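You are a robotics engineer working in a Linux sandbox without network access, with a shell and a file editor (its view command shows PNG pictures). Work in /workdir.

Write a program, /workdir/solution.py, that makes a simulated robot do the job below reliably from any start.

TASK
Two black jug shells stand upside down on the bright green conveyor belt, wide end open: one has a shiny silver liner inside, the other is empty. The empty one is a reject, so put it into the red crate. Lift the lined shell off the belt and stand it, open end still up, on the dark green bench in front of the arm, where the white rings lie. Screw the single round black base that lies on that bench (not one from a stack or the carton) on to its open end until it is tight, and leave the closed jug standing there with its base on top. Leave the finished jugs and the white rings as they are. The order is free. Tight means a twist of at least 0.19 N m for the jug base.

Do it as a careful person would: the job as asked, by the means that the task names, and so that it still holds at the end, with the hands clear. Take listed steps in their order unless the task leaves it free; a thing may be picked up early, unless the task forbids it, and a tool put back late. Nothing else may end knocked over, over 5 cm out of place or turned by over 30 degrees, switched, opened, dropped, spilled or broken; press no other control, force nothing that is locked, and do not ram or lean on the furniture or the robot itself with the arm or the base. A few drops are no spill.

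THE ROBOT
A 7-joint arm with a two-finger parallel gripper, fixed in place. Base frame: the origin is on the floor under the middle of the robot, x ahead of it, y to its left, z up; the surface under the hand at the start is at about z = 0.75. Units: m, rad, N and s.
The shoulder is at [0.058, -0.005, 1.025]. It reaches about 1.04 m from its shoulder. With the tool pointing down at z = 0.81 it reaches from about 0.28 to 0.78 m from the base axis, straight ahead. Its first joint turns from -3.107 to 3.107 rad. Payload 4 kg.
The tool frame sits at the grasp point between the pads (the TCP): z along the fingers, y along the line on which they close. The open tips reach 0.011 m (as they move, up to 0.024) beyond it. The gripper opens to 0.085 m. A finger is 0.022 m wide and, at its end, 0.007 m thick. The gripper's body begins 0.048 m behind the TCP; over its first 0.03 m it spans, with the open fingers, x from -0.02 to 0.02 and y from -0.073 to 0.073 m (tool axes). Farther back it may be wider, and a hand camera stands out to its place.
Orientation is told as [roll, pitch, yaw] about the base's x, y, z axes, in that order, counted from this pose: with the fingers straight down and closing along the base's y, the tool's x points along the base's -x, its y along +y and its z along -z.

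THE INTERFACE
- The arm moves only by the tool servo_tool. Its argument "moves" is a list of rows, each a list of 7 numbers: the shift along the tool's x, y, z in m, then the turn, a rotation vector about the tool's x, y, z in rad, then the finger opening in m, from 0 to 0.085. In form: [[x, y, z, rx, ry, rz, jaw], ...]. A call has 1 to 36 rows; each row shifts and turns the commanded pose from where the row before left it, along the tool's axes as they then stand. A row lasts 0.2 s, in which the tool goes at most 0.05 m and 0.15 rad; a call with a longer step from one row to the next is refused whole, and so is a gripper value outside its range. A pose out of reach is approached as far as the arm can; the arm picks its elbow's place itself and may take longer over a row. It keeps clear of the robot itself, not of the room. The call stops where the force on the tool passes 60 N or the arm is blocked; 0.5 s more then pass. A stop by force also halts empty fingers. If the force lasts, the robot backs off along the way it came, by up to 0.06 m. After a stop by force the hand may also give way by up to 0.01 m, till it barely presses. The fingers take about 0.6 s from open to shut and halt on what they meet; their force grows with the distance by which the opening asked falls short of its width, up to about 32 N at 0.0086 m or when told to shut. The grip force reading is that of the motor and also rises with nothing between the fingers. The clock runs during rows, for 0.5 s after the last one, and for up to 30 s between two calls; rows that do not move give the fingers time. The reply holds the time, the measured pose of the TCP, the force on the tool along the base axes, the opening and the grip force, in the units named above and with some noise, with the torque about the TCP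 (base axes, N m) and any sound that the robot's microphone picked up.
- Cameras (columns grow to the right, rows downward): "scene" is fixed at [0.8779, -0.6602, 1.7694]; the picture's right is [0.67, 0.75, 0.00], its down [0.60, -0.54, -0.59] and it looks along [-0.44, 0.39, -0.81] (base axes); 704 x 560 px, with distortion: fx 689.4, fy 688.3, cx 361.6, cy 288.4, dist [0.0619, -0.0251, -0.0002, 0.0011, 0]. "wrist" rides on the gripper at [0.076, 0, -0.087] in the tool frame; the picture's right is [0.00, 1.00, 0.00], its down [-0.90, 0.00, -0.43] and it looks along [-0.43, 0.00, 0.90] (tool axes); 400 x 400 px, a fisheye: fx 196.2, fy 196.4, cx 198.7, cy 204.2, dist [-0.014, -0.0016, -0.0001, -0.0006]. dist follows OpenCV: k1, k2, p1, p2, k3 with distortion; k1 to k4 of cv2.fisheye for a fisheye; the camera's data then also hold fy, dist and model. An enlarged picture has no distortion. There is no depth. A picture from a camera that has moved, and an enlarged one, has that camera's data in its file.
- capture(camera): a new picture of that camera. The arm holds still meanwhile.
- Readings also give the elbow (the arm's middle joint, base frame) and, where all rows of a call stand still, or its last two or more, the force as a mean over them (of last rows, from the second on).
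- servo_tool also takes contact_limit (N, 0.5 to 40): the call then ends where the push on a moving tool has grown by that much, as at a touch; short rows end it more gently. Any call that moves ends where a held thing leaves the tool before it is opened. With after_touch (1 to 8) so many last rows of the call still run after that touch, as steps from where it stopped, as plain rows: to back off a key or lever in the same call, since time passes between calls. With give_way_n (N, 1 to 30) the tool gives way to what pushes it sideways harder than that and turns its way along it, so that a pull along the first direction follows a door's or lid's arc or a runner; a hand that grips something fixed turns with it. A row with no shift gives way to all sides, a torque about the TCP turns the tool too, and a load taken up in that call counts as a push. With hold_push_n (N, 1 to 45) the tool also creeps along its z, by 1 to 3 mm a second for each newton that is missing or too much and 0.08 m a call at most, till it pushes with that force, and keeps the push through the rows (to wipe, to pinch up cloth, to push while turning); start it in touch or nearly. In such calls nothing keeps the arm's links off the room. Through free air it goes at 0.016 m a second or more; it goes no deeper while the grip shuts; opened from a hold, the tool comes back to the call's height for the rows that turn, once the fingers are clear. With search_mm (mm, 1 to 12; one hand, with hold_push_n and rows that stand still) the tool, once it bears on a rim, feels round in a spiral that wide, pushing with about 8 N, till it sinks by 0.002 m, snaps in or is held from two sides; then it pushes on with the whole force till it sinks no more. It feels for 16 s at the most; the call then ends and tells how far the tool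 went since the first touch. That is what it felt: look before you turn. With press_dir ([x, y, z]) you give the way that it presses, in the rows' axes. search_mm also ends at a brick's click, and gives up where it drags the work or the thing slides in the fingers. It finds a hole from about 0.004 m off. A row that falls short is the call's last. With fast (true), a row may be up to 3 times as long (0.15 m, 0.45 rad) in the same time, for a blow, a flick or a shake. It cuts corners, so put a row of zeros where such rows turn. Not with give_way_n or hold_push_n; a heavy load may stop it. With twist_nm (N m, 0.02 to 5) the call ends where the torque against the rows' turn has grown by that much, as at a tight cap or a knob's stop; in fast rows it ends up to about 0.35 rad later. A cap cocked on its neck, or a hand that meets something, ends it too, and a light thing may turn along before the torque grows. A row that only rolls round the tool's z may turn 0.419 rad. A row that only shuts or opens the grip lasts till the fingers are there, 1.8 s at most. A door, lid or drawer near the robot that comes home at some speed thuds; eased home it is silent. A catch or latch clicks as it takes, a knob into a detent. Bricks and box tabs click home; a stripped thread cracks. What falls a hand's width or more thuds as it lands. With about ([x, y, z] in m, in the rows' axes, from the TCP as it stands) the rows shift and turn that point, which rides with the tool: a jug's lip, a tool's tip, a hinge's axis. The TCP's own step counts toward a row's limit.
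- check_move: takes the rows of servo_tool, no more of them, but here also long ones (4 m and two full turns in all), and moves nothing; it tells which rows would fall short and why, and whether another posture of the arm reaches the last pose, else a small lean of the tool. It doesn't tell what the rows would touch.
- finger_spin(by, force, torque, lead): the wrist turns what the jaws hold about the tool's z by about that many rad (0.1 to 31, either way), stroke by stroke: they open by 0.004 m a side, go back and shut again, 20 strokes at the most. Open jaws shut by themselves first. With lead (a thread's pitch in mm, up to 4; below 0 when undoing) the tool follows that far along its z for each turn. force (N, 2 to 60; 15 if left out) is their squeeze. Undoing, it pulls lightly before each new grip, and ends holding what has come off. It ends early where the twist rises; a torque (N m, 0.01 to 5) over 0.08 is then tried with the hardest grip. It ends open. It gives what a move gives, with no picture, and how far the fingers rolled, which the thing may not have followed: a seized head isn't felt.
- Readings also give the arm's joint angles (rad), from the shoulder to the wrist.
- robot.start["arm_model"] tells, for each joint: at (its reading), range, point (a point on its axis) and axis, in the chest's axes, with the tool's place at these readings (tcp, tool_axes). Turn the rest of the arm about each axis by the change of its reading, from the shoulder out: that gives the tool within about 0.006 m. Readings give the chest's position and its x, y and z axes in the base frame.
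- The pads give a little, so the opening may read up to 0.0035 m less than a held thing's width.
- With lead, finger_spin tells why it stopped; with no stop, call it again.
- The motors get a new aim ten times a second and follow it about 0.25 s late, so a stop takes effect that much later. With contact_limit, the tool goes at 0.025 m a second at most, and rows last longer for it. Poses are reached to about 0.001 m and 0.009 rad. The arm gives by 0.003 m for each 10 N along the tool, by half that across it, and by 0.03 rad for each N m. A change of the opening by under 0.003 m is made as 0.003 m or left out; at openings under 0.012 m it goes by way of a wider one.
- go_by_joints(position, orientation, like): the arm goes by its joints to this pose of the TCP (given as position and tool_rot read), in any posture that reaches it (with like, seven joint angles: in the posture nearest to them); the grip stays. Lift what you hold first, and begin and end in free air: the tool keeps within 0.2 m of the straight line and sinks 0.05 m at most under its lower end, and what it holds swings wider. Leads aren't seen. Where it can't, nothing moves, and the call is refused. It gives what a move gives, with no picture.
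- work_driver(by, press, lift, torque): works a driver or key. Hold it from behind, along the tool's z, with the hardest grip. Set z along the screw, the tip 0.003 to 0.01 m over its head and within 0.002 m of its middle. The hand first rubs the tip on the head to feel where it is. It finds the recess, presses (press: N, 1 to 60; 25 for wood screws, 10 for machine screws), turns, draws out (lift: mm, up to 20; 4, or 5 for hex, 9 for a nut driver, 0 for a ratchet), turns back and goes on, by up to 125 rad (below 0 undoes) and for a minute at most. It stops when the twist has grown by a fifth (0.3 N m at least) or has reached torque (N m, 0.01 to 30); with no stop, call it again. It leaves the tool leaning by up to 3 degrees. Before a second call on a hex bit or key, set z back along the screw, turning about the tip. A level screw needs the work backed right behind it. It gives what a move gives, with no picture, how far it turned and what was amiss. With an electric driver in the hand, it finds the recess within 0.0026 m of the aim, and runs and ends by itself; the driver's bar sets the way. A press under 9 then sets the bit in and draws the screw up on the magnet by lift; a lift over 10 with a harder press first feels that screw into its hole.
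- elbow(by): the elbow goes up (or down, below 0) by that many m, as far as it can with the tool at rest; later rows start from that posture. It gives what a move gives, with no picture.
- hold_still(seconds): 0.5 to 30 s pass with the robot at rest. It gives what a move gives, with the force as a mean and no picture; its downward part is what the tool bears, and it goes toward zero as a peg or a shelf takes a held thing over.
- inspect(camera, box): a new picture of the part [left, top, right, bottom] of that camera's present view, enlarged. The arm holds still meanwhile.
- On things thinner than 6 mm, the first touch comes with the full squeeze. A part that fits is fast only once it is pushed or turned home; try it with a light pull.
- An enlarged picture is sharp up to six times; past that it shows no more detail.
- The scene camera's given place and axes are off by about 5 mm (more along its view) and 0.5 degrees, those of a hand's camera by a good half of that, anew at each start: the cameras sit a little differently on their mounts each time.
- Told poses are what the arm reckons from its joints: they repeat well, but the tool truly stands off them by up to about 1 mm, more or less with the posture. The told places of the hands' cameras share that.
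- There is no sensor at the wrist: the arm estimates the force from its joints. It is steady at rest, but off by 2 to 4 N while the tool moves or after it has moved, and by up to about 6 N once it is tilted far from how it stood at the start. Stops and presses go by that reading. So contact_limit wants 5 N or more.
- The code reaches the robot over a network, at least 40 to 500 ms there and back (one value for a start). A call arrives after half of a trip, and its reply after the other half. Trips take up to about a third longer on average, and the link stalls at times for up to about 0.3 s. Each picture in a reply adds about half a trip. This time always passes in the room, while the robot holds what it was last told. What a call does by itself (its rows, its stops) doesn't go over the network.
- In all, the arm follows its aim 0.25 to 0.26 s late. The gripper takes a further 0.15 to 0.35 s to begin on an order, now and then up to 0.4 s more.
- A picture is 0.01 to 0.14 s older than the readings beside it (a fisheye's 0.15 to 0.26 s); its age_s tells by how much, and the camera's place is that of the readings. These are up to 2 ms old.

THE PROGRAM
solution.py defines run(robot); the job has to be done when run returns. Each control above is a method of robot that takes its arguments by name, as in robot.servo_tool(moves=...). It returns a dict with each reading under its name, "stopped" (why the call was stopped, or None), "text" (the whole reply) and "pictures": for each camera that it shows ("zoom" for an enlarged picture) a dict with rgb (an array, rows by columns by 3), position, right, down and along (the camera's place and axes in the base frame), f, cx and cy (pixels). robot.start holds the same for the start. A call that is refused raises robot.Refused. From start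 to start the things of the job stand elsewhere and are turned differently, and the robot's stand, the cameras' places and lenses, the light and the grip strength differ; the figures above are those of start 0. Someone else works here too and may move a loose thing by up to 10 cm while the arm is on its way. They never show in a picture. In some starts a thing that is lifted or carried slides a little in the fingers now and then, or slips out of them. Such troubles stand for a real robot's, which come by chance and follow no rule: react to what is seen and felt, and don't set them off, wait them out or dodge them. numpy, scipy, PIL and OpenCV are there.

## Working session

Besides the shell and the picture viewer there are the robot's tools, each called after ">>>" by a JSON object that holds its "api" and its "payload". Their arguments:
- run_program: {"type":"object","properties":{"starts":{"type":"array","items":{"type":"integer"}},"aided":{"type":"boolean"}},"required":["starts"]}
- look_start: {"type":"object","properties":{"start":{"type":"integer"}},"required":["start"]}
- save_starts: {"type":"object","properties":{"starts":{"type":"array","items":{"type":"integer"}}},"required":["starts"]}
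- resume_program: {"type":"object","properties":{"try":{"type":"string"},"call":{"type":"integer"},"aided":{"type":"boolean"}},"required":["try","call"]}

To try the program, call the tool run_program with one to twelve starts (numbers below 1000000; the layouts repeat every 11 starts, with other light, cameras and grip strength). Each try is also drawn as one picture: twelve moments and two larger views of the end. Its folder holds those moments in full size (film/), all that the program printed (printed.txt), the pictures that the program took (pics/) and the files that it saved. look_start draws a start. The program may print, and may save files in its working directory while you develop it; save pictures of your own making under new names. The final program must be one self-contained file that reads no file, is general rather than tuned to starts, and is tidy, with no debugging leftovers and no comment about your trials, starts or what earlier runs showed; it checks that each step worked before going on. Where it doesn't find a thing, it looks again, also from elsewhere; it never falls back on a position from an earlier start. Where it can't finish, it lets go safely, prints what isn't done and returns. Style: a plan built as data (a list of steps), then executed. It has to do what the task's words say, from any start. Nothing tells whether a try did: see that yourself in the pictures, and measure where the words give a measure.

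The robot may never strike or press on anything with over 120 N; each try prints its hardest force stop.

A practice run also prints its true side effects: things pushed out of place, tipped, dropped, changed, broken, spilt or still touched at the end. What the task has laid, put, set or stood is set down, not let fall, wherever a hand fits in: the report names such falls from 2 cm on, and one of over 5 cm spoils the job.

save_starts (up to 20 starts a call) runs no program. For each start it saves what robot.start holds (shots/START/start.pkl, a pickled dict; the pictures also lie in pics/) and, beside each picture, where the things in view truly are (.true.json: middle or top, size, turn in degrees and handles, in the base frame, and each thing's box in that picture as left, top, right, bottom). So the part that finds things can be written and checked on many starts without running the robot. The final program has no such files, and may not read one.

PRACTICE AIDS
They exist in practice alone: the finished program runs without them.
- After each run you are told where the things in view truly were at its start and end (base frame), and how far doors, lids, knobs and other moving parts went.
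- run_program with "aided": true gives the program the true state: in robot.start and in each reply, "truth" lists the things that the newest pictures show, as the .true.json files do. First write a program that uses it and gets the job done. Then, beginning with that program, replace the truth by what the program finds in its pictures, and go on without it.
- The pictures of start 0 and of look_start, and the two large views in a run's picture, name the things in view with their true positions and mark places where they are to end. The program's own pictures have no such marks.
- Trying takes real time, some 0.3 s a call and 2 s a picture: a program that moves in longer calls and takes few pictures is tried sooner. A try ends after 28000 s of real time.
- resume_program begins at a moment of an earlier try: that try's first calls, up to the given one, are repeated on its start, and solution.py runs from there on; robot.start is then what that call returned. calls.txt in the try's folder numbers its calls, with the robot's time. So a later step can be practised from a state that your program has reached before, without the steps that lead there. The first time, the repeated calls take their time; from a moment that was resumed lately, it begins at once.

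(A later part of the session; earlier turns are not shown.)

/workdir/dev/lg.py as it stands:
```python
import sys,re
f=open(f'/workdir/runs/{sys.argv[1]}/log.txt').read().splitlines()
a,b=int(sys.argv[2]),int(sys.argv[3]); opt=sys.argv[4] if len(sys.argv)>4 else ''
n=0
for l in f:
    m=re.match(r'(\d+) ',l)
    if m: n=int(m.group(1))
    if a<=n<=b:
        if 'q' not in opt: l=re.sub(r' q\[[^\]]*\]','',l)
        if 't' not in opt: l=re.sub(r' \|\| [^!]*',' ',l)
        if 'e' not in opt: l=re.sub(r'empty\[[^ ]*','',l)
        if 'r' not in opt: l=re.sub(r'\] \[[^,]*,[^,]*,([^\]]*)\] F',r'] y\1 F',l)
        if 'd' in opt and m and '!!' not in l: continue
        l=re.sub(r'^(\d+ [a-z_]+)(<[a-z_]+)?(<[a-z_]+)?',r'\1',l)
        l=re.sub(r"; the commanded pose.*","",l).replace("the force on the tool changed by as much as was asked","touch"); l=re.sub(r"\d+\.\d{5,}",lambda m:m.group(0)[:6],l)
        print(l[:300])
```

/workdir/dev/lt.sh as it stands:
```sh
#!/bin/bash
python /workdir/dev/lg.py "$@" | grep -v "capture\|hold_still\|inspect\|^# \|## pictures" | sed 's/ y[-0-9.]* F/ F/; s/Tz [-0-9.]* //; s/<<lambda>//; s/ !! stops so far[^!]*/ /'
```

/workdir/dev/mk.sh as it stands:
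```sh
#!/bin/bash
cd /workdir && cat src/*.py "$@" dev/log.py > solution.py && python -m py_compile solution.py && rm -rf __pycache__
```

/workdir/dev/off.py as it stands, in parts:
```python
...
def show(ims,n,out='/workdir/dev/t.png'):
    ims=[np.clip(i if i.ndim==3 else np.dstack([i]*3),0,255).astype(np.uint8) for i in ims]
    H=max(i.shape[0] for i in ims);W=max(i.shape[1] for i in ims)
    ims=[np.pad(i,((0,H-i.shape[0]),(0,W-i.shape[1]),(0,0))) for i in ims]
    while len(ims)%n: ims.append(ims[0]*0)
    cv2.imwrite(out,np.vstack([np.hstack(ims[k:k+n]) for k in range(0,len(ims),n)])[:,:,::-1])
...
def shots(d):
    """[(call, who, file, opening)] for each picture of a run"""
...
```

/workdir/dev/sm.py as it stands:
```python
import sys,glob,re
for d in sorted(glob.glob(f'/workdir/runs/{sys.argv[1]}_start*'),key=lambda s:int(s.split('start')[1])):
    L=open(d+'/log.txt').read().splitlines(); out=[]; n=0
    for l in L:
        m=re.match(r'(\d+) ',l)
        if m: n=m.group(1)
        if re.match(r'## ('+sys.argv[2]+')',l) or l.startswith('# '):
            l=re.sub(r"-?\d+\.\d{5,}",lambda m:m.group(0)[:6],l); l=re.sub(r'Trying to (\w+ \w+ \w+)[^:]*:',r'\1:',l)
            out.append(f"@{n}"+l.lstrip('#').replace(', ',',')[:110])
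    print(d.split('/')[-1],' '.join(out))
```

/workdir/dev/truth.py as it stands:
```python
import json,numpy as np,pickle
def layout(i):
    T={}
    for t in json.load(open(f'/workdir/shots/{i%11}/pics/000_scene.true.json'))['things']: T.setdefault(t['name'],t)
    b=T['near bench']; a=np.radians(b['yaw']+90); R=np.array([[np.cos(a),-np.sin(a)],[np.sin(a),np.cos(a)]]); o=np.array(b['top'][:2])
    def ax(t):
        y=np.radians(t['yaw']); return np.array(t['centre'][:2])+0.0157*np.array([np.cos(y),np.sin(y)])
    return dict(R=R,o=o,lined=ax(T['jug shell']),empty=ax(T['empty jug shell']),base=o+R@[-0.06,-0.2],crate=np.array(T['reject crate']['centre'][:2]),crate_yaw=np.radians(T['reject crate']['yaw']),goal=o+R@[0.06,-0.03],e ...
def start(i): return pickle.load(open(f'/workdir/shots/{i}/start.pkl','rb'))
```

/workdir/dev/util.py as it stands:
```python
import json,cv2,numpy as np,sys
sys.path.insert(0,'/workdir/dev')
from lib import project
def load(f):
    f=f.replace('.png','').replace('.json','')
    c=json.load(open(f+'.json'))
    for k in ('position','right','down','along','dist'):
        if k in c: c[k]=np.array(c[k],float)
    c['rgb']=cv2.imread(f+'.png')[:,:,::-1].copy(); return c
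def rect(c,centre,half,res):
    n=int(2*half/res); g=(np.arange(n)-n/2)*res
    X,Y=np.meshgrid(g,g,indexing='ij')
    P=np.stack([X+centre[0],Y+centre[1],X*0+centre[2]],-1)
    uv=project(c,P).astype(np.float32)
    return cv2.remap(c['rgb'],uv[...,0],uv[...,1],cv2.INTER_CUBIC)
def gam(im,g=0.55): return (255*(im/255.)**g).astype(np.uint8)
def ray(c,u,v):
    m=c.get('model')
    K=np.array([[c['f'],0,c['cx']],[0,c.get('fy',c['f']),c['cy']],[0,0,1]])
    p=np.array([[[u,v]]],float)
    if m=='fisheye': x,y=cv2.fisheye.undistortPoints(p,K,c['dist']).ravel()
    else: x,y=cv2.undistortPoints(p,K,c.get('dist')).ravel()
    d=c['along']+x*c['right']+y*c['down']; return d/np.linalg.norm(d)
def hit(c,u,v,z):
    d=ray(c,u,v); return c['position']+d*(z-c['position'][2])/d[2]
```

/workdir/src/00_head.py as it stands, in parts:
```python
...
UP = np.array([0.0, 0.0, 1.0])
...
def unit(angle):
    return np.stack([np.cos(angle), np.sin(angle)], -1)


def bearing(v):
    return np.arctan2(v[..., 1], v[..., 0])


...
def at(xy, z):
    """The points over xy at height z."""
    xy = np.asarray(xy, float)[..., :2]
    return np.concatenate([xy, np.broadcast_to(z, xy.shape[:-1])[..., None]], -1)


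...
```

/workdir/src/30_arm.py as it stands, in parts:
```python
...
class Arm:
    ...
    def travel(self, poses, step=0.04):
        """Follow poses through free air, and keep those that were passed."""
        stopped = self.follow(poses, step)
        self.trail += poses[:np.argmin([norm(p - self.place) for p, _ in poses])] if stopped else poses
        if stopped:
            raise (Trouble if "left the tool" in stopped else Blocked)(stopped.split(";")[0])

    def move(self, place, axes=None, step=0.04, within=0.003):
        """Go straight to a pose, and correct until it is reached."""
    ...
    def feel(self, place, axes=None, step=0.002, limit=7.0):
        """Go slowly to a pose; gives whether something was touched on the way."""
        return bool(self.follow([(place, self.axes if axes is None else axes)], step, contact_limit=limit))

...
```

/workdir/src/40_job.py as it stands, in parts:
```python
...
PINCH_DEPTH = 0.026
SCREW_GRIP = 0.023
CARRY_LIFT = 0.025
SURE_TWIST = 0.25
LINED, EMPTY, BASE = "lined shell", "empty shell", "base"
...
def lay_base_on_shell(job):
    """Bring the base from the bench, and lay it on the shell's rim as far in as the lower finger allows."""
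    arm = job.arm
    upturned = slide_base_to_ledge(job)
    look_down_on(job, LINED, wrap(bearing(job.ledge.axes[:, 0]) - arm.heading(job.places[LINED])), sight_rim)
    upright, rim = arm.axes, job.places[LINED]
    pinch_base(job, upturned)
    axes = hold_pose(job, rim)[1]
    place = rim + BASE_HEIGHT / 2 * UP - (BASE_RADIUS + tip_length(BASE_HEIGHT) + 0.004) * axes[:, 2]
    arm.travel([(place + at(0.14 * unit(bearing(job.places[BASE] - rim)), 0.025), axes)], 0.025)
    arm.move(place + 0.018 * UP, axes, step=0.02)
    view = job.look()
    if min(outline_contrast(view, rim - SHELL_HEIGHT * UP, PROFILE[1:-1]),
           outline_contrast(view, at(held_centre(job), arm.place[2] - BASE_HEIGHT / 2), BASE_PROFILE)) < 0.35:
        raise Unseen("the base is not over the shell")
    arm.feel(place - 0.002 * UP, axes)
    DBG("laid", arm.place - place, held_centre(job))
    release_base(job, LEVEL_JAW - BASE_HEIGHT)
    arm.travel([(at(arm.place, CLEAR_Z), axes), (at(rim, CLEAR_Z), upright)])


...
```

```bash
cd /workdir && dev/lt.sh 036_start115 0 45 | cut -c1-210
```

```text
2 swing [3] t176.9 [0.2309,-0.317,1.1906] F[0.5,0.0,-1.9] o 0.0848 0.1 
## room 0.0659 [-0.068, -0.532]
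5 swing [14] t182.0 [0.0685,-0.4145,0.826] F[-0.8,0.4,-3.2] o 0.0848 0.0 
8 swing [11] t186.3 [0.0699,-0.4159,0.8259] F[-1.9,0.1,-2.7] o 0.0848 0.0 
## measured [0.0696, -0.4153, 0.7475] 5.9588 0.3522
## base [0.064, -0.415] 0.6454 [0.0698, -0.4153, 0.7524] 0.7556
13 move [2] t191.3 [0.0697,-0.4149,0.7931] F[-0.3,0.4,-1.4] o 0.0372 0.0 
14 feel [11,7.0] t194.2 [0.0699,-0.4156,0.7851] F[0.2,0.3,4.2] o 0.0376 0.5 
## recess 0.0 [0.0001, -0.0003, 0.0011]
15 set_jaw [2] t195.7 [0.0698,-0.4159,0.7855] F[0.1,-1.1,4.0] o 0.0335 32.5 
16 move [8] t197.9 [-0.0014,-0.4052,0.7854] F[1.8,1.8,1.3] o 0.0335 32.7 
17 set_jaw [2] t199.4 [-0.0023,-0.4047,0.7849] F[1.4,2.0,-1.1] o 0.0372 0.8 
18 ease_off [8] t201.7 [-0.0027,-0.4051,0.8246] F[-0.1,2.0,-3.3] o 0.0372 0.1 
19 swing<home_in [13] t205.0 [0.2543,-0.3985,0.9843] F[1.4,-0.6,-1.5] o 0.0853 0.0 
## rim [0.2508, -0.398] 0.6747 [0.2519, -0.3975, 0.939] 0.5833
22 pinch_base [12] t211.6 [-0.0748,-0.3309,0.9581] F[1.1,-3.8,-1.9] o 0.0484 0.1 
23 pinch_base [24] t217.2 [-0.0754,-0.3296,0.9004] F[0.5,-3.2,-0.8] o 0.0484 0.1 
## jutting [(array([-0.0031, -0.4071]), 0.7667)] [-0.0011, -0.4051, 0.7609]
26 move [6] t221.4 [-0.0767,-0.3293,0.7593] F[3.1,-3.4,-1.6] o 0.0484 0.1 
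27 feel [12,7.0] t224.5 [-0.0447,-0.3622,0.758] F[1.8,-2.6,-2.0] o 0.0484 0.0 
## pinch [-0.0005, -0.0005, 0.0]
28 set_jaw [2] t226.8 [-0.0462,-0.3615,0.7583] F[-1.4,-2.4,-1.4] o 0.0159 32.9 
29 pinch_base [28] t233.1 [-0.0417,-0.3618,0.8986] F[2.3,-2.8,-3.4] o 0.0159 33.0 
30 lay_base_on_shell [5] t234.8 [0.022,-0.3845,0.9732] F[-1.1,-6.6,-3.0] o 0.0159 32.9 
31 move [8] t237.1 [0.1626,-0.3798,0.9666] F[0.0,-3.6,-3.4] o 0.0159 32.5 
## outline [1.8492, 1.5090]
## outline [2.4065]
34 feel [11,7.0] t241.6 [0.1626,-0.3802,0.9486] F[0.6,-4.6,-0.9] o 0.0159 33.2 !! stopped in row 11: touch
## laid [0.0003, 0.0001, 0.0006] [0.2239, -0.3937, 0.9472]
35 set_jaw [2] t243.1 [0.1626,-0.3802,0.9487] F[1.2,-4.5,-3.5] o 0.0476 0.0 
36 ease_off [8] t245.4 [0.1232,-0.3725,0.9485] F[1.6,-3.3,-3.5] o 0.0476 0.1 
37 lay_base_on_shell [14] t249.5 [0.2529,-0.398,1.0197] F[-2.0,1.0,-0.5] o 0.0476 0.0 
38 swing [7] t252.0 [0.252,-0.3972,1.0129] F[0.1,1.2,-2.2] o 0.0853 0.0 
41 swing [11] t256.3 [0.2518,-0.3972,1.0131] F[-2.1,0.7,-2.9] o 0.0853 0.0 
## measured [0.2209, -0.4018, 0.9507] 0.7506 0.9053
44 move [2] t260.0 [0.2209,-0.4019,0.9823] F[0.5,-0.8,-3.2] o 0.0308 0.1 
45 feel [10,7.0] t262.7 [0.2212,-0.4017,0.9738] F[-0.2,0.8,0.9] o 0.0308 0.2 
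## recess 0.0 [0.0003, 0.0001, 0.0001]
```

```bash
cd /workdir && dev/mk.sh && cp -r src dev/old/src_d
```

```text
(no output)
```

>>> {"api": "run_program", "payload": {"starts": [128,129,130,131,132,133,134,135,136,137,138,139]}}

```text
start 128: the program ran to its end; ended at 301 s after 186 calls; force stops 0; side effects: none; picture: runs/037_start128/film.png
truly, at the start (base frame, m): empty jug shell middle [0.689, -0.353, 0.848], turned 113.0 degrees; reject crate middle [0.523, 0.021, 0.82], turned 50.0 degrees; jug shell middle [0.534, -0.484, 0.848], turned 15.0 degrees; near bench top [0.218, -0.359, 0.75], turned -135.0 degrees; silicone seal ring middle [0.313, -0.126, 0.752], turned -115.0 degrees; silicone seal ring middle [0.23, -0.252, 0.752], turned -135.0 degrees
truly, at the end (base frame, m): empty jug shell middle [0.541, 0.018, 0.849], turned 149.0 degrees; reject crate middle [0.523, 0.021, 0.82], turned 50.0 degrees; jug shell middle [0.262, -0.39, 0.845], turned -126.0 degrees; near bench top [0.218, -0.359, 0.75], turned -135.0 degrees; jug base middle [0.252, -0.403, 0.938], turned -149.0 degrees; pressure screw middle [0.252, -0.403, 0.938], turned to 0.2 degrees (shut 0.0, open 900.0); silicone seal ring middle [0.313, -0.126, 0.752], turned -115.0 degrees
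truly, parts that move: pressure screw turns from 0 (shut) to 900 (open) degrees: 0 at the start, 0 to 0.3 on the way, 0.2 at the end; pressure screw turns from 0 (shut) to 900 (open) degrees: 0 at the start, 0 to 0 on the way, 0 at the end; pressure screw turns from 0 (shut) to 900 (open) degrees: 0 at the start, 0 to 0 on the way, 0 at the end
Trying to set the base on the lined shell: the base has slipped out of the fingers

start 129: the program ran to its end; ended at 296 s after 179 calls; force stops 0; side effects: none; picture: runs/037_start129/film.png
truly, at the start (base frame, m): empty jug shell middle [0.644, -0.381, 0.848], turned -135.0 degrees; reject crate middle [0.536, -0.013, 0.82], turned -132.0 degrees; jug shell middle [0.498, -0.52, 0.848], turned 15.0 degrees; near bench top [0.182, -0.395, 0.75], turned -135.0 degrees; silicone seal ring middle [0.378, -0.333, 0.752], turned -95.0 degrees; jug shell's liner middle [0.514, -0.516, 0.855], turned -145.0 degrees; silicone seal ring middle [0.277, -0.162, 0.752], turned -115.0 degrees; silicone seal ring middle [0.195, -0.287, 0.752], turned -135.0 degrees
truly, at the end (base frame, m): empty jug shell middle [0.546, 0.001, 0.849], turned -104.0 degrees; reject crate middle [0.536, -0.013, 0.82], turned -132.0 degrees; jug shell middle [0.228, -0.433, 0.845], turned -145.0 degrees; near bench top [0.182, -0.395, 0.75], turned -135.0 degrees; jug base middle [0.215, -0.443, 0.938], turned -172.0 degrees; pressure screw middle [0.215, -0.443, 0.938], turned to 0.5 degrees (shut 0.0, open 900.0); silicone seal ring middle [0.277, -0.162, 0.752], turned -115.0 degrees; silicone seal ring middle [0.378, -0.333, 0.752], turned -95.0 degrees
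truly, parts that move: pressure screw turns from 0 (shut) to 900 (open) degrees: 0 at the start, 0 to 0.9 on the way, 0.5 at the end

start 130: the program ran to its end; ended at 299 s after 182 calls; force stops 0; side effects: none; picture: runs/037_start130/film.png
truly, at the start (base frame, m): empty jug shell middle [0.725, 0.136, 0.848], turned -90.0 degrees; reject crate middle [0.426, 0.304, 0.82], turned -86.0 degrees; jug shell middle [0.72, -0.065, 0.848], turned 60.0 degrees; near bench top [0.408, -0.2, 0.75], turned -90.0 degrees
truly, at the end (base frame, m): empty jug shell middle [0.418, 0.326, 0.849], turned -58.0 degrees; reject crate middle [0.426, 0.304, 0.82], turned -86.0 degrees; jug shell middle [0.454, -0.193, 0.845], turned -85.0 degrees; jug base middle [0.455, -0.209, 0.938], turned -114.0 degrees; pressure screw middle [0.455, -0.209, 0.938], turned to 0.0 degrees (shut 0.0, open 900.0); silicone seal ring middle [0.503, -0.018, 0.752], turned -50.0 degrees
truly, parts that move: pressure screw turns from 0 (shut) to 900 (open) degrees: 0 at the start, 0 to 0.2 on the way, 0 at the end

start 131: the program ran to its end; ended at 294 s after 184 calls; force stops 0; side effects: none; picture: runs/037_start131/film.png
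truly, at the start (base frame, m): empty jug shell middle [0.698, 0.135, 0.848], turned 2.0 degrees; reject crate middle [0.41, 0.27, 0.82], turned -90.0 degrees; jug shell middle [0.72, -0.065, 0.848], turned 60.0 degrees; near bench top [0.408, -0.2, 0.75], turned -90.0 degrees; silicone seal ring middle [0.341, -0.115, 0.752], turned -90.0 degrees; jug base middle [0.348, -0.4, 0.758], turned -90.0 degrees; pressure screw middle [0.348, -0.4, 0.758], turned to 0.0 degrees (shut 0.0, open 900.0); silicone seal ring middle [0.31, 0.032, 0.752], turned -70.0 degrees
truly, at the end (base frame, m): empty jug shell middle [0.388, 0.279, 0.849], turned 32.0 degrees; reject crate middle [0.41, 0.27, 0.82], turned -90.0 degrees; jug shell middle [0.471, -0.191, 0.845], turned -88.0 degrees; near bench top [0.408, -0.2, 0.75], turned -90.0 degrees; jug base middle [0.472, -0.207, 0.938], turned -112.0 degrees; pressure screw middle [0.472, -0.207, 0.938], turned to 0.0 degrees (shut 0.0, open 900.0); silicone seal ring middle [0.503, -0.018, 0.752], turned -50.0 degrees
truly, parts that move: pressure screw turns from 0 (shut) to 900 (open) degrees: 0 at the start, 0 to 0 on the way, 0 at the end

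start 132: the program ran to its end; ended at 302 s after 178 calls; force stops 0; side effects: none; picture: runs/037_start132/film.png
truly, at the start (base frame, m): empty jug shell middle [0.68, -0.346, 0.848], turned -135.0 degrees; reject crate middle [0.537, 0.018, 0.82], turned -142.0 degrees; jug shell middle [0.534, -0.484, 0.848], turned 15.0 degrees; near bench top [0.218, -0.359, 0.75], turned -135.0 degrees
truly, at the end (base frame, m): empty jug shell middle [0.546, 0.035, 0.849], turned -104.0 degrees; reject crate middle [0.537, 0.018, 0.82], turned -142.0 degrees; jug shell middle [0.262, -0.397, 0.845], turned -120.0 degrees; near bench top [0.218, -0.359, 0.75], turned -135.0 degrees; jug base middle [0.254, -0.411, 0.938], turned -140.0 degrees; pressure screw middle [0.254, -0.411, 0.938], turned to 0.7 degrees (shut 0.0, open 900.0); silicone seal ring middle [0.313, -0.126, 0.752], turned -115.0 degrees
truly, parts that move: pressure screw turns from 0 (shut) to 900 (open) degrees: 0 at the start, 0 to 0.7 on the way, 0.7 at the end; pressure screw turns from 0 (shut) to 900 (open) degrees: 0.7 at the start, 0.7 to 0.7 on the way, 0.7 at the end; pressure screw turns from 0 (shut) to 900 (open) degrees: 0 at the start, 0 to 0 on the way, 0 at the end

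start 133: the program ran to its end; ended at 306 s after 176 calls; force stops 0; side effects: none; picture: runs/037_start133/film.png
truly, at the start (base frame, m): empty jug shell middle [0.675, 0.236, 0.848], turned -90.0 degrees; reject crate middle [0.332, 0.404, 0.82], turned 69.0 degrees; jug shell middle [0.67, 0.035, 0.848], turned 60.0 degrees; near bench top [0.358, -0.1, 0.75], turned -90.0 degrees
truly, at the end (base frame, m): empty jug shell middle [0.324, 0.42, 0.849], turned -56.0 degrees; reject crate middle [0.332, 0.404, 0.82], turned 69.0 degrees; jug shell middle [0.419, -0.093, 0.845], turned -89.0 degrees; near bench top [0.358, -0.1, 0.75], turned -90.0 degrees; jug base middle [0.42, -0.109, 0.938], turned -104.0 degrees; pressure screw middle [0.42, -0.109, 0.938], turned to 0.6 degrees (shut 0.0, open 900.0); silicone seal ring middle [0.453, 0.082, 0.752], turned -50.0 degrees
truly, parts that move: pressure screw turns from 0 (shut) to 900 (open) degrees: 0 at the start, 0 to 0.6 on the way, 0.6 at the end

start 134: the program ran to its end; ended at 311 s after 178 calls; force stops 0; side effects: none; picture: runs/037_start134/film.png
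truly, at the start (base frame, m): empty jug shell middle [0.725, 0.136, 0.848], turned -90.0 degrees; reject crate middle [0.346, 0.302, 0.82], turned 89.0 degrees; jug shell middle [0.72, -0.065, 0.848], turned 60.0 degrees; near bench top [0.408, -0.2, 0.75], turned -90.0 degrees; silicone seal ring middle [0.503, -0.018, 0.752], turned -50.0 degrees; jug shell's liner middle [0.728, -0.052, 0.855], turned -100.0 degrees; silicone seal ring middle [0.31, 0.031, 0.752], turned -70.0 degrees; silicone seal ring middle [0.34, -0.115, 0.752], turned -90.0 degrees
truly, at the end (base frame, m): empty jug shell middle [0.327, 0.378, 0.849], turned -53.0 degrees; reject crate middle [0.346, 0.302, 0.82], turned 89.0 degrees; jug shell middle [0.459, -0.194, 0.845], turned -89.0 degrees; jug base middle [0.459, -0.21, 0.938], turned -115.0 degrees; pressure screw middle [0.459, -0.21, 0.938], turned to 0.1 degrees (shut 0.0, open 900.0); silicone seal ring middle [0.503, -0.018, 0.752], turned -50.0 degrees
truly, parts that move: pressure screw turns from 0 (shut) to 900 (open) degrees: 0 at the start, 0 to 0.2 on the way, 0.1 at the end

start 135: the program ran to its end; ended at 303 s after 178 calls; force stops 0; side effects: none; picture: runs/037_start135/film.png
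truly, at the start (base frame, m): empty jug shell middle [0.675, 0.236, 0.848], turned -90.0 degrees; reject crate middle [0.305, 0.45, 0.82], turned 90.0 degrees; jug shell middle [0.67, 0.035, 0.848], turned 60.0 degrees; near bench top [0.358, -0.1, 0.75], turned -90.0 degrees
truly, at the end (base frame, m): empty jug shell middle [0.297, 0.465, 0.849], turned -50.0 degrees; reject crate middle [0.305, 0.45, 0.82], turned 90.0 degrees; jug shell middle [0.405, -0.09, 0.845], turned -69.0 degrees; jug base middle [0.41, -0.105, 0.938], turned -82.0 degrees; pressure screw middle [0.41, -0.105, 0.938], turned to 0.1 degrees (shut 0.0, open 900.0); silicone seal ring middle [0.453, 0.082, 0.752], turned -50.0 degrees
truly, parts that move: pressure screw turns from 0 (shut) to 900 (open) degrees: 0 at the start, 0 to 0.1 on the way, 0.1 at the end; pressure screw turns from 0 (shut) to 900 (open) degrees: 0 at the start, 0 to 0 on the way, 0 at the end; pressure screw turns from 0 (shut) to 900 (open) degrees: 0 at the start, 0 to 0 on the way, 0 at the end

start 136: the program ran to its end; ended at 348 s after 176 calls; force stops 0; side effects: none; picture: runs/037_start136/film.png
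truly, at the start (base frame, m): empty jug shell middle [0.725, 0.136, 0.848], turned -90.0 degrees; reject crate middle [0.392, 0.277, 0.82], turned 83.0 degrees; jug shell middle [0.72, -0.065, 0.848], turned 60.0 degrees; near bench top [0.408, -0.2, 0.75], turned -90.0 degrees; silicone seal ring middle [0.503, -0.018, 0.752], turned -50.0 degrees; jug shell's liner middle [0.728, -0.052, 0.855], turned -100.0 degrees; silicone seal ring middle [0.31, 0.031, 0.752], turned -70.0 degrees; silicone seal ring middle [0.34, -0.115, 0.752], turned -90.0 degrees
truly, at the end (base frame, m): empty jug shell middle [0.38, 0.295, 0.849], turned -58.0 degrees; reject crate middle [0.392, 0.277, 0.82], turned 83.0 degrees; jug shell middle [0.455, -0.193, 0.845], turned -85.0 degrees; jug base middle [0.456, -0.209, 0.938], turned -114.0 degrees; pressure screw middle [0.456, -0.209, 0.938], turned to 0.6 degrees (shut 0.0, open 900.0); silicone seal ring middle [0.503, -0.018, 0.752], turned -50.0 degrees
truly, parts that move: pressure screw turns from 0 (shut) to 900 (open) degrees: 0 at the start, 0 to 0.6 on the way, 0.6 at the end

start 137: the program ran to its end; ended at 367 s after 177 calls; force stops 0; side effects: none; picture: runs/037_start137/film.png
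truly, at the start (base frame, m): empty jug shell middle [0.678, -0.335, 0.848], turned -39.0 degrees; reject crate middle [0.586, 0.031, 0.82], turned 47.0 degrees; jug shell middle [0.534, -0.484, 0.848], turned 15.0 degrees; near bench top [0.218, -0.359, 0.75], turned -135.0 degrees; silicone seal ring middle [0.23, -0.252, 0.752], turned -135.0 degrees; silicone seal ring middle [0.414, -0.297, 0.752], turned -95.0 degrees; silicone seal ring middle [0.293, -0.672, 0.925], turned 23.0 degrees; jug shell's liner middle [0.549, -0.48, 0.855], turned -145.0 degrees; silicone seal ring middle [0.313, -0.126, 0.752], turned -115.0 degrees; vacuum jug middle [0.289, -0.656, 0.855], turned -76.0 degrees; vacuum jug's liner middle [0.293, -0.672, 0.847], turned 23.0 degrees; jug base middle [0.034, -0.458, 0.758], turned -135.0 degrees; pressure screw middle [0.034, -0.458, 0.758], turned to 0.0 degrees (shut 0.0, open 900.0)
truly, at the end (base frame, m): empty jug shell middle [0.575, 0.037, 0.849], turned -10.0 degrees; reject crate middle [0.586, 0.031, 0.82], turned 47.0 degrees; jug shell middle [0.254, -0.392, 0.845], turned -115.0 degrees; near bench top [0.218, -0.359, 0.75], turned -135.0 degrees; jug base middle [0.247, -0.406, 0.938], turned -141.0 degrees; pressure screw middle [0.247, -0.406, 0.938], turned to 0.0 degrees (shut 0.0, open 900.0); silicone seal ring middle [0.313, -0.126, 0.752], turned -115.0 degrees
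truly, parts that move: pressure screw turns from 0 (shut) to 900 (open) degrees: 0 at the start, 0 to 0 on the way, 0 at the end; pressure screw turns from 0 (shut) to 900 (open) degrees: 0 at the start, 0 to 0 on the way, 0 at the end; pressure screw turns from 0 (shut) to 900 (open) degrees: 0 at the start, 0 to 0 on the way, 0 at the end

start 138: the program ran to its end; ended at 305 s after 175 calls; force stops 0; side effects: none; picture: runs/037_start138/film.png
truly, at the start (base frame, m): empty jug shell middle [0.68, -0.346, 0.848], turned -135.0 degrees; reject crate middle [0.565, -0.008, 0.82], turned 60.0 degrees; jug shell middle [0.534, -0.484, 0.848], turned 15.0 degrees; near bench top [0.218, -0.359, 0.75], turned -135.0 degrees; silicone seal ring middle [0.313, -0.126, 0.752], turned -115.0 degrees
truly, at the end (base frame, m): empty jug shell middle [0.581, 0.016, 0.849], turned -106.0 degrees; reject crate middle [0.565, -0.008, 0.82], turned 60.0 degrees; jug shell middle [0.265, -0.393, 0.845], turned -120.0 degrees; near bench top [0.218, -0.359, 0.75], turned -135.0 degrees; jug base middle [0.257, -0.407, 0.938], turned -144.0 degrees; pressure screw middle [0.257, -0.407, 0.938], turned to 3.2 degrees (shut 0.0, open 900.0); silicone seal ring middle [0.313, -0.126, 0.752], turned -115.0 degrees
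truly, parts that move: pressure screw turns from 0 (shut) to 900 (open) degrees: 0 at the start, 0 to 3.2 on the way, 3.2 at the end; pressure screw turns from 0 (shut) to 900 (open) degrees: 1.3 at the start, 1.3 to 1.3 on the way, 1.3 at the end; pressure screw turns from 0 (shut) to 900 (open) degrees: 0 at the start, 0 to 0 on the way, 0 at the end

start 139: the program ran to its end; ended at 540 s after 395 calls; force stops 0; side effects: shell tipped; shell seal tipped; shell seal was pushed out of place; shell liner was pushed out of place; picture: runs/037_start139/film.png
truly, at the start (base frame, m): empty jug shell middle [0.689, -0.353, 0.848], turned 113.0 degrees; reject crate middle [0.523, 0.021, 0.82], turned 50.0 degrees; jug shell middle [0.534, -0.484, 0.848], turned 15.0 degrees; near bench top [0.218, -0.359, 0.75], turned -135.0 degrees; silicone seal ring middle [0.313, -0.126, 0.752], turned -115.0 degrees
truly, at the end (base frame, m): empty jug shell middle [0.538, 0.016, 0.849], turned 152.0 degrees; reject crate middle [0.523, 0.021, 0.82], turned 50.0 degrees; jug shell middle [0.384, -0.332, 0.806], turned -98.0 degrees; near bench top [0.218, -0.359, 0.75], turned -135.0 degrees; jug shell's liner middle [0.42, -0.354, 0.805], turned 85.0 degrees; silicone seal ring middle [0.313, -0.126, 0.752], turned -115.0 degrees
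truly, parts that move: pressure screw turns from 0 (shut) to 900 (open) degrees: 0 at the start, 0 to 0.3 on the way, 0.3 at the end; pressure screw turns from 0 (shut) to 900 (open) degrees: 0.3 at the start, 0.3 to 0.3 on the way, 0.3 at the end; pressure screw turns from 0 (shut) to 900 (open) degrees: 0 at the start, 0 to 0 on the way, 0 at the end; pressure screw turns from 0 (shut) to 900 (open) degrees: 0.3 at the start, 0.3 to 0.3 on the way, 0.3 at the end
Trying to set the base on the lined shell: the base is not over the shell
Trying to set the base on the lined shell: the lined shell is not to be seen
Trying to set the base on the lined shell: the lined shell is not to be seen
Trying to set the base on the lined shell: the lined shell is not to be seen
Trying to set the base on the lined shell: the lined shell is not to be seen
Trying to set the base on the lined shell: the lined shell is not to be seen
Trying to set the base on the lined shell: the lined shell is not to be seen
Trying to set the base on the lined shell: the lined shell is not to be seen
Trying to set the base on the lined shell: the lined shell is not to be seen
Trying to set the base on the lined shell: the lined shell is not to be seen
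Not done: set the base on the lined shell
Not done: run the base down its thread
Not done: screw the base tight
Not done: see that the closed jug still stands
```

```bash
cd /workdir; dev/lt.sh 037_start139 38 92 | cut -c1-170; cat > /tmp/a.py <<'E'
exec(open('/workdir/dev/off.py').read())
S=[s for s in shots('037_start139') if s[0]>58]
print([(s[0],s[1][:20]) for s in S[:6]])
ims=[]
for s in S[:6]:
    im=cv2.imread(s[2])[:,:,::-1]
    if im.shape[1]>400: im=im[80:480,100:500]
    ims.append(255*(im/255.)**0.7)
show(ims,3)
E
python /tmp/a.py
```

```text
38 move [6] t61.5 [0.4927,-0.4603,0.9633] F[0.2,-0.6,-5.5] o 0.0033 23.7
## in hand [-0.0015, -0.0004, 0.001] 0.4056 0.0033
41 move [13] t66.0 [0.2727,-0.3378,0.9649] F[0.9,-1.1,-1.7] o 0.005 25.7
42 feel [16,7.0] t67.3 [0.2736,-0.3379,0.9632] F[0.2,-0.4,-1.2] o 0.005 26.2 !! stopped in row 4: touch
## set down [0.001, 0.0003, 0.0265]
43 set_jaw [2] t68.7 [0.2736,-0.3379,0.9633] F[0.3,0.0,1.3] o 0.0241 0.0
44 move [3] t69.9 [0.2733,-0.3374,1.021] F[0.1,-1.4,0.8] o 0.0241 0.2
45 move<home_in [3] t71.5 [0.3255,-0.4205,1.0195] F[-0.5,-0.9,0.8] o 0.0241 0.2
## rim [0.2631, -0.3947] 0.7825 [0.2641, -0.3947, 0.9389] 0.8556
48 swing [14] t77.0 [0.0331,-0.459,0.8255] F[-0.7,-0.4,0.3] o 0.0851 0.0
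51 swing [11] t81.0 [0.0338,-0.4599,0.8261] F[0.3,-0.6,1.9] o 0.0851 0.0
## measured [0.0343, -0.4598, 0.7615] 1.7313 0.7482
54 move [1] t84.5 [0.0342,-0.4601,0.7929] F[0.4,-0.1,1.8] o 0.03 0.0
55 feel [10,7.0] t87.1 [0.0347,-0.4603,0.7848] F[0.4,0.5,2.7] o 0.03 0.0
## recess 0.0 [0.0004, -0.0005, 0.0003]
56 set_jaw [2] t88.5 [0.0347,-0.4603,0.7848] F[0.6,0.5,2.6] o 0.0267 27.9
57 move [7] t90.5 [-0.0027,-0.406,0.7846] F[0.4,-0.4,1.4] o 0.0267 27.7
58 set_jaw [2] t91.9 [-0.0025,-0.4061,0.7846] F[0.2,-0.7,1.2] o 0.0307 0.1
59 ease_off [8] t94.2 [-0.0026,-0.4057,0.8253] F[-1.6,0.4,-0.1] o 0.0307 0.0
60 swing<home_in [14] t97.8 [0.2635,-0.3957,0.9854] F[0.4,-0.4,1.7] o 0.0851 0.2
## rim [0.2621, -0.3967] 0.6446 [0.2638, -0.3953, 0.9391] 0.5611
63 pinch_base [12] t104.2 [-0.0764,-0.331,0.9601] F[4.0,-0.7,4.7] o 0.0485 0.1
64 pinch_base [2] t106.0 [-0.0785,-0.3299,0.901] F[4.9,-1.1,3.5] o 0.0485 0.0
## jutting [(array([ 0.0013, -0.4079]), 0.7187)] [-0.0026, -0.4059, 0.7613]
67 move [6] t109.1 [-0.0774,-0.3305,0.7573] F[3.8,-0.6,3.7] o 0.0485 0.2
68 feel [12,7.0] t112.1 [-0.0462,-0.3625,0.7587] F[2.6,-0.9,3.8] o 0.0485 0.0
## pinch [-0.0005, -0.0001, 0.0007]
69 set_jaw [2] t113.7 [-0.0476,-0.362,0.7587] F[2.0,0.0,3.0] o 0.0155 27.2
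70 pinch_base [6] t115.5 [-0.0454,-0.362,0.9001] F[2.8,-1.7,1.4] o 0.0175 27.4
71 lay_base_on_shell [5] t117.2 [0.0341,-0.3865,0.9736] F[2.7,-2.6,4.6] o 0.0175 28.2
72 move [8] t119.4 [0.1737,-0.3804,0.9654] F[2.1,-1.3,3.8] o 0.0158 27.9
## outline [0.1444, -0.1397]
## outline [2.2995]
78 let_go [15] t125.7 [-0.0449,-0.3627,0.8996] F[4.3,-1.5,3.1] o 0.0158 27.3
79 feel [36,7.0] t133.5 [-0.0454,-0.3627,0.8282] F[3.7,-1.0,3.6] o 0.0158 27.8
80 feel [35,7.0] t141.1 [-0.0472,-0.3614,0.7598] F[-0.8,0.6,7.3] o 0.0158 27.7
81 set_jaw [2] t143.2 [-0.0471,-0.3613,0.7596] F[2.0,-1.2,4.5] o 0.0241 0.0
82 ease_off [8] t145.3 [-0.0746,-0.3342,0.7588] F[3.3,-1.5,3.0] o 0.0241 0.1
83 move [14] t148.8 [-0.0732,-0.3332,1.0206] F[3.0,-0.4,2.6] o 0.0241 0.1
84 swing [18] t153.8 [0.2641,-0.3951,1.0132] F[0.4,-0.2,1.2] o 0.0851 0.1
87 swing [11] t157.9 [0.264,-0.3953,1.0128] F[1.4,-1.4,0.1] o 0.0851 0.0
## measured [0.2265, -0.3722, 0.9503] 51.1227 0.278
92 swing [18] t165.8 [0.095,-0.3591,1.1905] F[-0.6,-1.6,0.5] o 0.0851 0.0
[(62, 'look<home_in<look_do'), (66, 'look<pinch_base<lay_'), (74, 'look<lay_base_on_she'), (76, 'look<let_go'), (77, 'look_at_scene<let_go'), (86, 'look<measure_base<lo')]
```

View /workdir/dev/t.png

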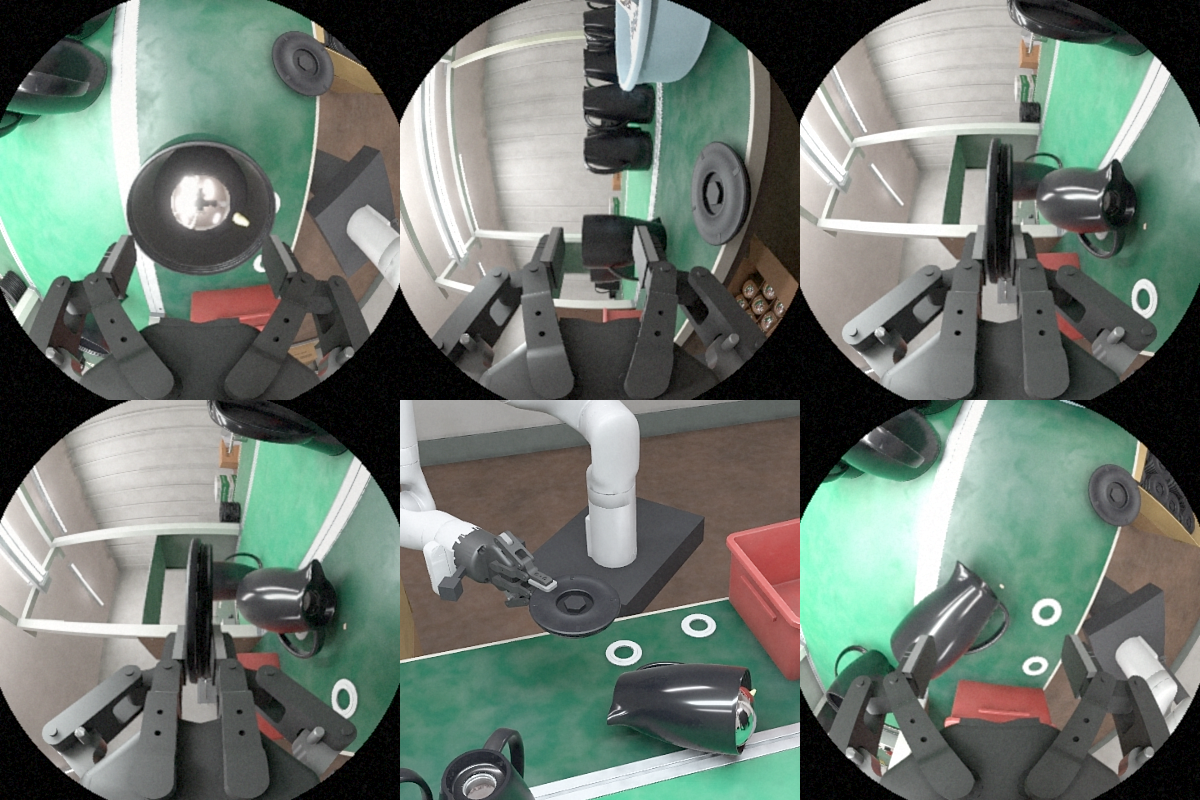

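```bash
cd /workdir && python - <<'E'
p='src/40_job.py'; s=open(p).read()
s=s.replace('''    arm.travel([(place + at(0.14 * unit(bearing(job.places[BASE] - rim)), 0.025), axes)], 0.025)
    arm.move(place + 0.018 * UP, axes, step=0.02)
''','''    arm.travel([(place + at(0.15 * unit(bearing(job.places[BASE] - rim)), SAG_ROOM), axes)], 0.025)
    arm.move(place + SAG_ROOM * UP, axes, step=0.025)
''')
s=s.replace('''    arm.feel(place - 0.002 * UP, axes)
    DBG("laid"''','''    arm.feel(place + 0.008 * UP, axes, step=0.005)
    arm.feel(place - 0.002 * UP, axes)
    DBG("laid"''')
s=s.replace("SCREW_GRIP = 0.023\n","SAG_ROOM = 0.075\nSCREW_GRIP = 0.023\n")
open(p,'w').write(s)
E
python dev/sm.py 037 'outline|set down|twists' | cut -c1-420; for d in runs/037_start*; do echo $d $(grep "pinch_base\|lay_base" $d/log.txt | grep -o " o 0.01[0-9]* " | tr -d ' o' | tr '\n' ' '); done; dev/lt.sh 037_start128 84 100 | cut -c1-150
cat > dev/x.py <<'E'

PLAN = PLAN[:5] + [PLAN[5]._replace(tries=2)]
E
dev/mk.sh dev/x.py
```

```text
037_start128 @42 set down [-0.0008,-0.0001,0.0026] @74 outline [1.7592,1.2544] @74 outline [2.0462] @90 set the base: the base has slipped out of the fingers @144 twists 33 0.0738 [0.1,-0.02,0.11,0.21,0.34,0.49,0.27,0.25,0.36,0.37,0.32,0.27,0.34] 0.3183 @172 set down [0.0003,-0.0001,0.0001]
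037_start129 @43 set down [0.0001,-0.0001,-0.0015] @75 outline [1.8526,1.3005] @75 outline [1.9356] @143 twists 33 0.07 [0.02,-0.04,0.09,0.21,0.38,0.43,0.29,0.23,0.18,0.07,0.31,0.37,0.24] 0.271 @165 set down [0.0005,0.0001,0.0009]
037_start130 @42 set down [0.0004,0.0007,-0.0029] @75 outline [1.8782,1.4627] @75 outline [2.2112] @146 twists 33 -0.0575 [-0.03,-0.04,0.1,0.27,0.45,0.39,0.45,0.44,0.24,0.36,0.38,0.28,0.32] 0.3555 @168 set down [0.0004,-0.0003,0.0057]
037_start131 @42 set down [0.0009,-0.0006,0.0192] @80 outline [1.7962,1.4937] @80 outline [1.8374] @146 twists 33 0.14 [0.03,-0.17,0.19,0.25,0.41,0.27,0.39,0.41,0.34,0.18,0.36,0.43,0.49] 0.353 @170 set down [0.0001,0.0003,0.0269]
037_start132 @42 set down [0.0013,0.0004,-0.0025] @75 outline [1.9217,1.1588] @75 outline [1.8982] @142 twists 33 -0.0662 [0.09,0.08,0.25,0.24,0.32,0.39,0.36,0.35,0.3,0.41,0.41,0.45,0.4] 0.3592 @164 set down [0.0002,-0.0,0.0009]
037_start133 @42 set down [0.0003,0.0001,-0.0025] @74 outline [1.4613,0.5717] @74 outline [1.5764] @140 twists 33 -0.06 [-0.04,-0.01,0.11,0.0,0.5,0.43,0.35,0.53,0.3,0.27,0.22,0.25,0.4] 0.325 @162 set down [0.0009,0.0004,-0.0005]
037_start134 @42 set down [0.0008,0.0,-0.002] @77 outline [1.8338,1.4675] @77 outline [1.7584] @143 twists 33 0.0175 [-0.01,-0.05,0.16,0.29,0.28,0.36,0.36,0.39,0.36,0.26,0.4,0.26,0.3] 0.3285 @164 set down [0.0004,0.0006,0.0348]
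037_start135 @42 set down [0.0003,0.0012,-0.0022] @74 outline [1.6801,0.5812] @74 outline [1.2723] @141 twists 33 -0.0213 [0.05,0.17,0.19,0.38,0.5,0.51,0.27,0.25,0.24,0.37,0.25,0.38,0.42] 0.3583 @163 set down [0.0001,-0.0,-0.0002]
037_start136 @42 set down [0.0008,0.0,-0.0018] @74 outline [1.8113,1.2698] @74 outline [2.2223] @140 twists 33 -0.0488 [-0.0,0.02,0.18,0.31,0.33,0.46,0.3,0.42,0.34,0.39,0.29,0.29,0.44] 0.3558 @162 set down [-0.0009,0.0,0.0]
037_start137 @42 set down [0.0003,-0.0005,-0.0027] @75 outline [1.8057,1.4099] @75 outline [1.9979] @141 twists 33 -0.025 [0.24,0.1,0.08,0.32,0.22,0.34,0.52,0.28,0.36,0.4,0.34,0.42,0.5] 0.367 @163 set down [0.0002,-0.0002,-0.0005]
037_start138 @42 set down [0.0004,-0.0004,-0.0022] @74 outline [1.7654,1.0691] @74 outline [2.4284] @139 twists 33 -0.0962 [0.06,0.04,0.27,0.29,0.4,0.4,0.4,0.45,0.27,0.36,0.44,0.32,0.36] 0.3652 @161 set down [0.0002,0.0003,-0.0]
037_start139 @42 set down [0.001,0.0003,0.0265] @74 outline [0.1444,-0.139] @74 outline [2.2995] @74 set the base: the base is not over the shell @110 set the base: the lined shell is not to be seen @142 set the base: the lined shell is not to be seen @174 set the base: the lined shell is not to be seen @206 set the base: the lined shell is not to be seen @238 set the base: the lined shell is not to be seen @270 set 
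runs/037_start128 0.016 0.0177 0.0172 0.0172 0.0172 0.016
runs/037_start129 0.016 0.0157 0.0157 0.0157 0.0157 0.0157
runs/037_start130 0.0156 0.0159 0.0159 0.0159 0.0159 0.0159
runs/037_start131 0.0157 0.016 0.0176 0.016 0.016 0.016
runs/037_start132 0.0156 0.0156 0.0159 0.0159 0.0159 0.0159
runs/037_start133 0.0156 0.0156 0.0161 0.0161 0.0161 0.0156
runs/037_start134 0.0161 0.0157 0.0157 0.0157 0.0157 0.0157
runs/037_start135 0.0157 0.0157 0.0157 0.0157 0.0157 0.0157
runs/037_start136 0.0156 0.0156 0.0156 0.0156 0.0156 0.0156
runs/037_start137 0.016 0.0156 0.0156 0.0156 0.0156 0.0156
runs/037_start138 0.0155 0.0155 0.0155 0.0155 0.0155 0.0155
runs/037_start139 0.0155 0.0175 0.0175 0.0158 0.0158
## measured [0.2256, -0.39, 0.9504] 1.1164 0.8527
85 move [2] t140.9 [0.2255,-0.39,0.9824] F[-0.1,0.4,-2.9] o 0.0308 0.1
86 feel [11,7.0] t143.7 [0.2255,-0.39,0.9732] F[-1.5,-0.1,1.5] o 0.0308 0.0
## recess 0.0 [-0.0001, 0.0, -0.0002]
87 set_jaw [2] t145.9 [0.2255,-0.39,0.9734] F[-1.5,0.5,3.3] o 0.0275 35.6
88 centre_base [2] t146.9 [0.2255,-0.3903,0.9761] F[-1.6,-0.3,-3.3] o 0.0275 34.8
89 move [3] t148.1 [0.252,-0.3952,0.9786] F[-0.8,-2.1,-1.4] o 0.0275 33.9
90 feel [9,7.0] t149.8 [0.2522,-0.3961,0.9731] F[-1.3,-0.7,-1.5] o 0.0 29.2 !! stopped in row 6: the held thing left the tool
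## seated [0.0006, -0.0008, 0.0057]
94 set_jaw [2] t152.6 [0.2522,-0.3961,0.9734] F[-1.2,-0.7,-1.6] o 0.024 0.1
95 ease_off [8] t154.8 [0.2519,-0.3955,1.0136] F[-2.0,-0.3,-0.9] o 0.024 0.1
96 move [1] t155.7 [0.2518,-0.3953,1.02] F[-0.1,-0.2,-2.4] o 0.024 0.1
97 swing [7] t158.5 [0.2516,-0.3961,1.0126] F[0.0,-0.4,-0.2] o 0.0852 0.1
100 swing [11] t162.4 [0.2516,-0.3952,1.0128] F[-0.2,-2.3,-0.1] o 0.0852 0.1
```

>>> {"api": "run_program", "payload": {"starts": [139,133], "aided": true}}

```text
start 139: the program ran to its end; ended at 166 s after 99 calls; force stops 0; side effects: none; picture: runs/038_start139/film.png
truly, at the start (base frame, m): empty jug shell middle [0.689, -0.353, 0.848], turned 113.0 degrees; reject crate middle [0.523, 0.021, 0.82], turned 50.0 degrees; jug shell middle [0.534, -0.484, 0.848], turned 15.0 degrees; near bench top [0.218, -0.359, 0.75], turned -135.0 degrees; silicone seal ring middle [0.313, -0.126, 0.752], turned -115.0 degrees
truly, at the end (base frame, m): empty jug shell middle [0.689, -0.353, 0.848], turned 113.0 degrees; reject crate middle [0.523, 0.021, 0.82], turned 50.0 degrees; jug shell middle [0.247, -0.381, 0.845], turned -74.0 degrees; jug base middle [0.251, -0.397, 0.942], turned -95.0 degrees; pressure screw middle [0.251, -0.397, 0.941], turned to 0.3 degrees (shut 0.0, open 900.0); silicone seal ring middle [0.293, -0.672, 0.925], turned 23.0 degrees; silicone seal ring middle [0.23, -0.252, 0.752], turned -135.0 degrees; vacuum jug middle [0.289, -0.656, 0.855], turned -76.0 degrees; silicone seal ring middle [0.414, -0.297, 0.752], turned -95.0 degrees; vacuum jug's liner middle [0.293, -0.672, 0.847], turned 23.0 degrees; jug base middle [0.293, -0.672, 0.761], turned -76.0 degrees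; silicone seal ring middle [0.313, -0.126, 0.752], turned -115.0 degrees; silicone seal ring middle [0.188, -0.774, 0.925], turned 60.0 degrees; vacuum jug middle [0.193, -0.759, 0.855], turned -108.0 degrees; silicone seal ring middle [0.383, -0.77, 0.925], turned -51.0 degrees; vacuum jug middle [0.385, -0.754, 0.855], turned -98.0 degrees
truly, parts that move: pressure screw turns from 0 (shut) to 900 (open) degrees: 0 at the start, 0 to 0.3 on the way, 0.3 at the end; pressure screw turns from 0 (shut) to 900 (open) degrees: 0.3 at the start, 0.3 to 0.3 on the way, 0.3 at the end; pressure screw turns from 0 (shut) to 900 (open) degrees: 0 at the start, 0 to 0 on the way, 0 at the end

start 133: the program ran to its end; ended at 178 s after 99 calls; force stops 0; side effects: none; picture: runs/038_start133/film.png
truly, at the start (base frame, m): empty jug shell middle [0.675, 0.236, 0.848], turned -90.0 degrees; reject crate middle [0.332, 0.404, 0.82], turned 69.0 degrees; jug shell middle [0.67, 0.035, 0.848], turned 60.0 degrees; near bench top [0.358, -0.1, 0.75], turned -90.0 degrees
truly, at the end (base frame, m): empty jug shell middle [0.675, 0.236, 0.848], turned -90.0 degrees; reject crate middle [0.332, 0.404, 0.82], turned 69.0 degrees; jug shell middle [0.392, -0.097, 0.845], turned -25.0 degrees; jug base middle [0.407, -0.104, 0.942], turned -41.0 degrees; pressure screw middle [0.407, -0.104, 0.941], turned to 0.2 degrees (shut 0.0, open 900.0); silicone seal ring middle [0.632, -0.268, 0.925], turned 68.0 degrees; vacuum jug middle [0.618, -0.26, 0.855], turned -31.0 degrees; silicone seal ring middle [0.453, 0.082, 0.752], turned -50.0 degrees; vacuum jug's liner middle [0.632, -0.268, 0.847], turned 68.0 degrees; jug base middle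 [0.632, -0.268, 0.761], turned -31.0 degrees; silicone seal ring middle [0.26, 0.131, 0.752], turned -70.0 degrees; silicone seal ring middle [0.63, -0.415, 0.925], turned 105.0 degrees; vacuum jug middle [0.623, -0.4, 0.855], turned -63.0 degrees; silicone seal ring middle [0.765, -0.274, 0.925], turned -6.0 degrees; vacuum jug middle [0.756, -0.262, 0.855], turned -53.0 degrees; vacuum jug's liner middle [0.63, -0.415, 0.847], turned 105.0 degrees
truly, parts that move: pressure screw turns from 0 (shut) to 900 (open) degrees: 0 at the start, 0 to 0.2 on the way, 0.2 at the end
```

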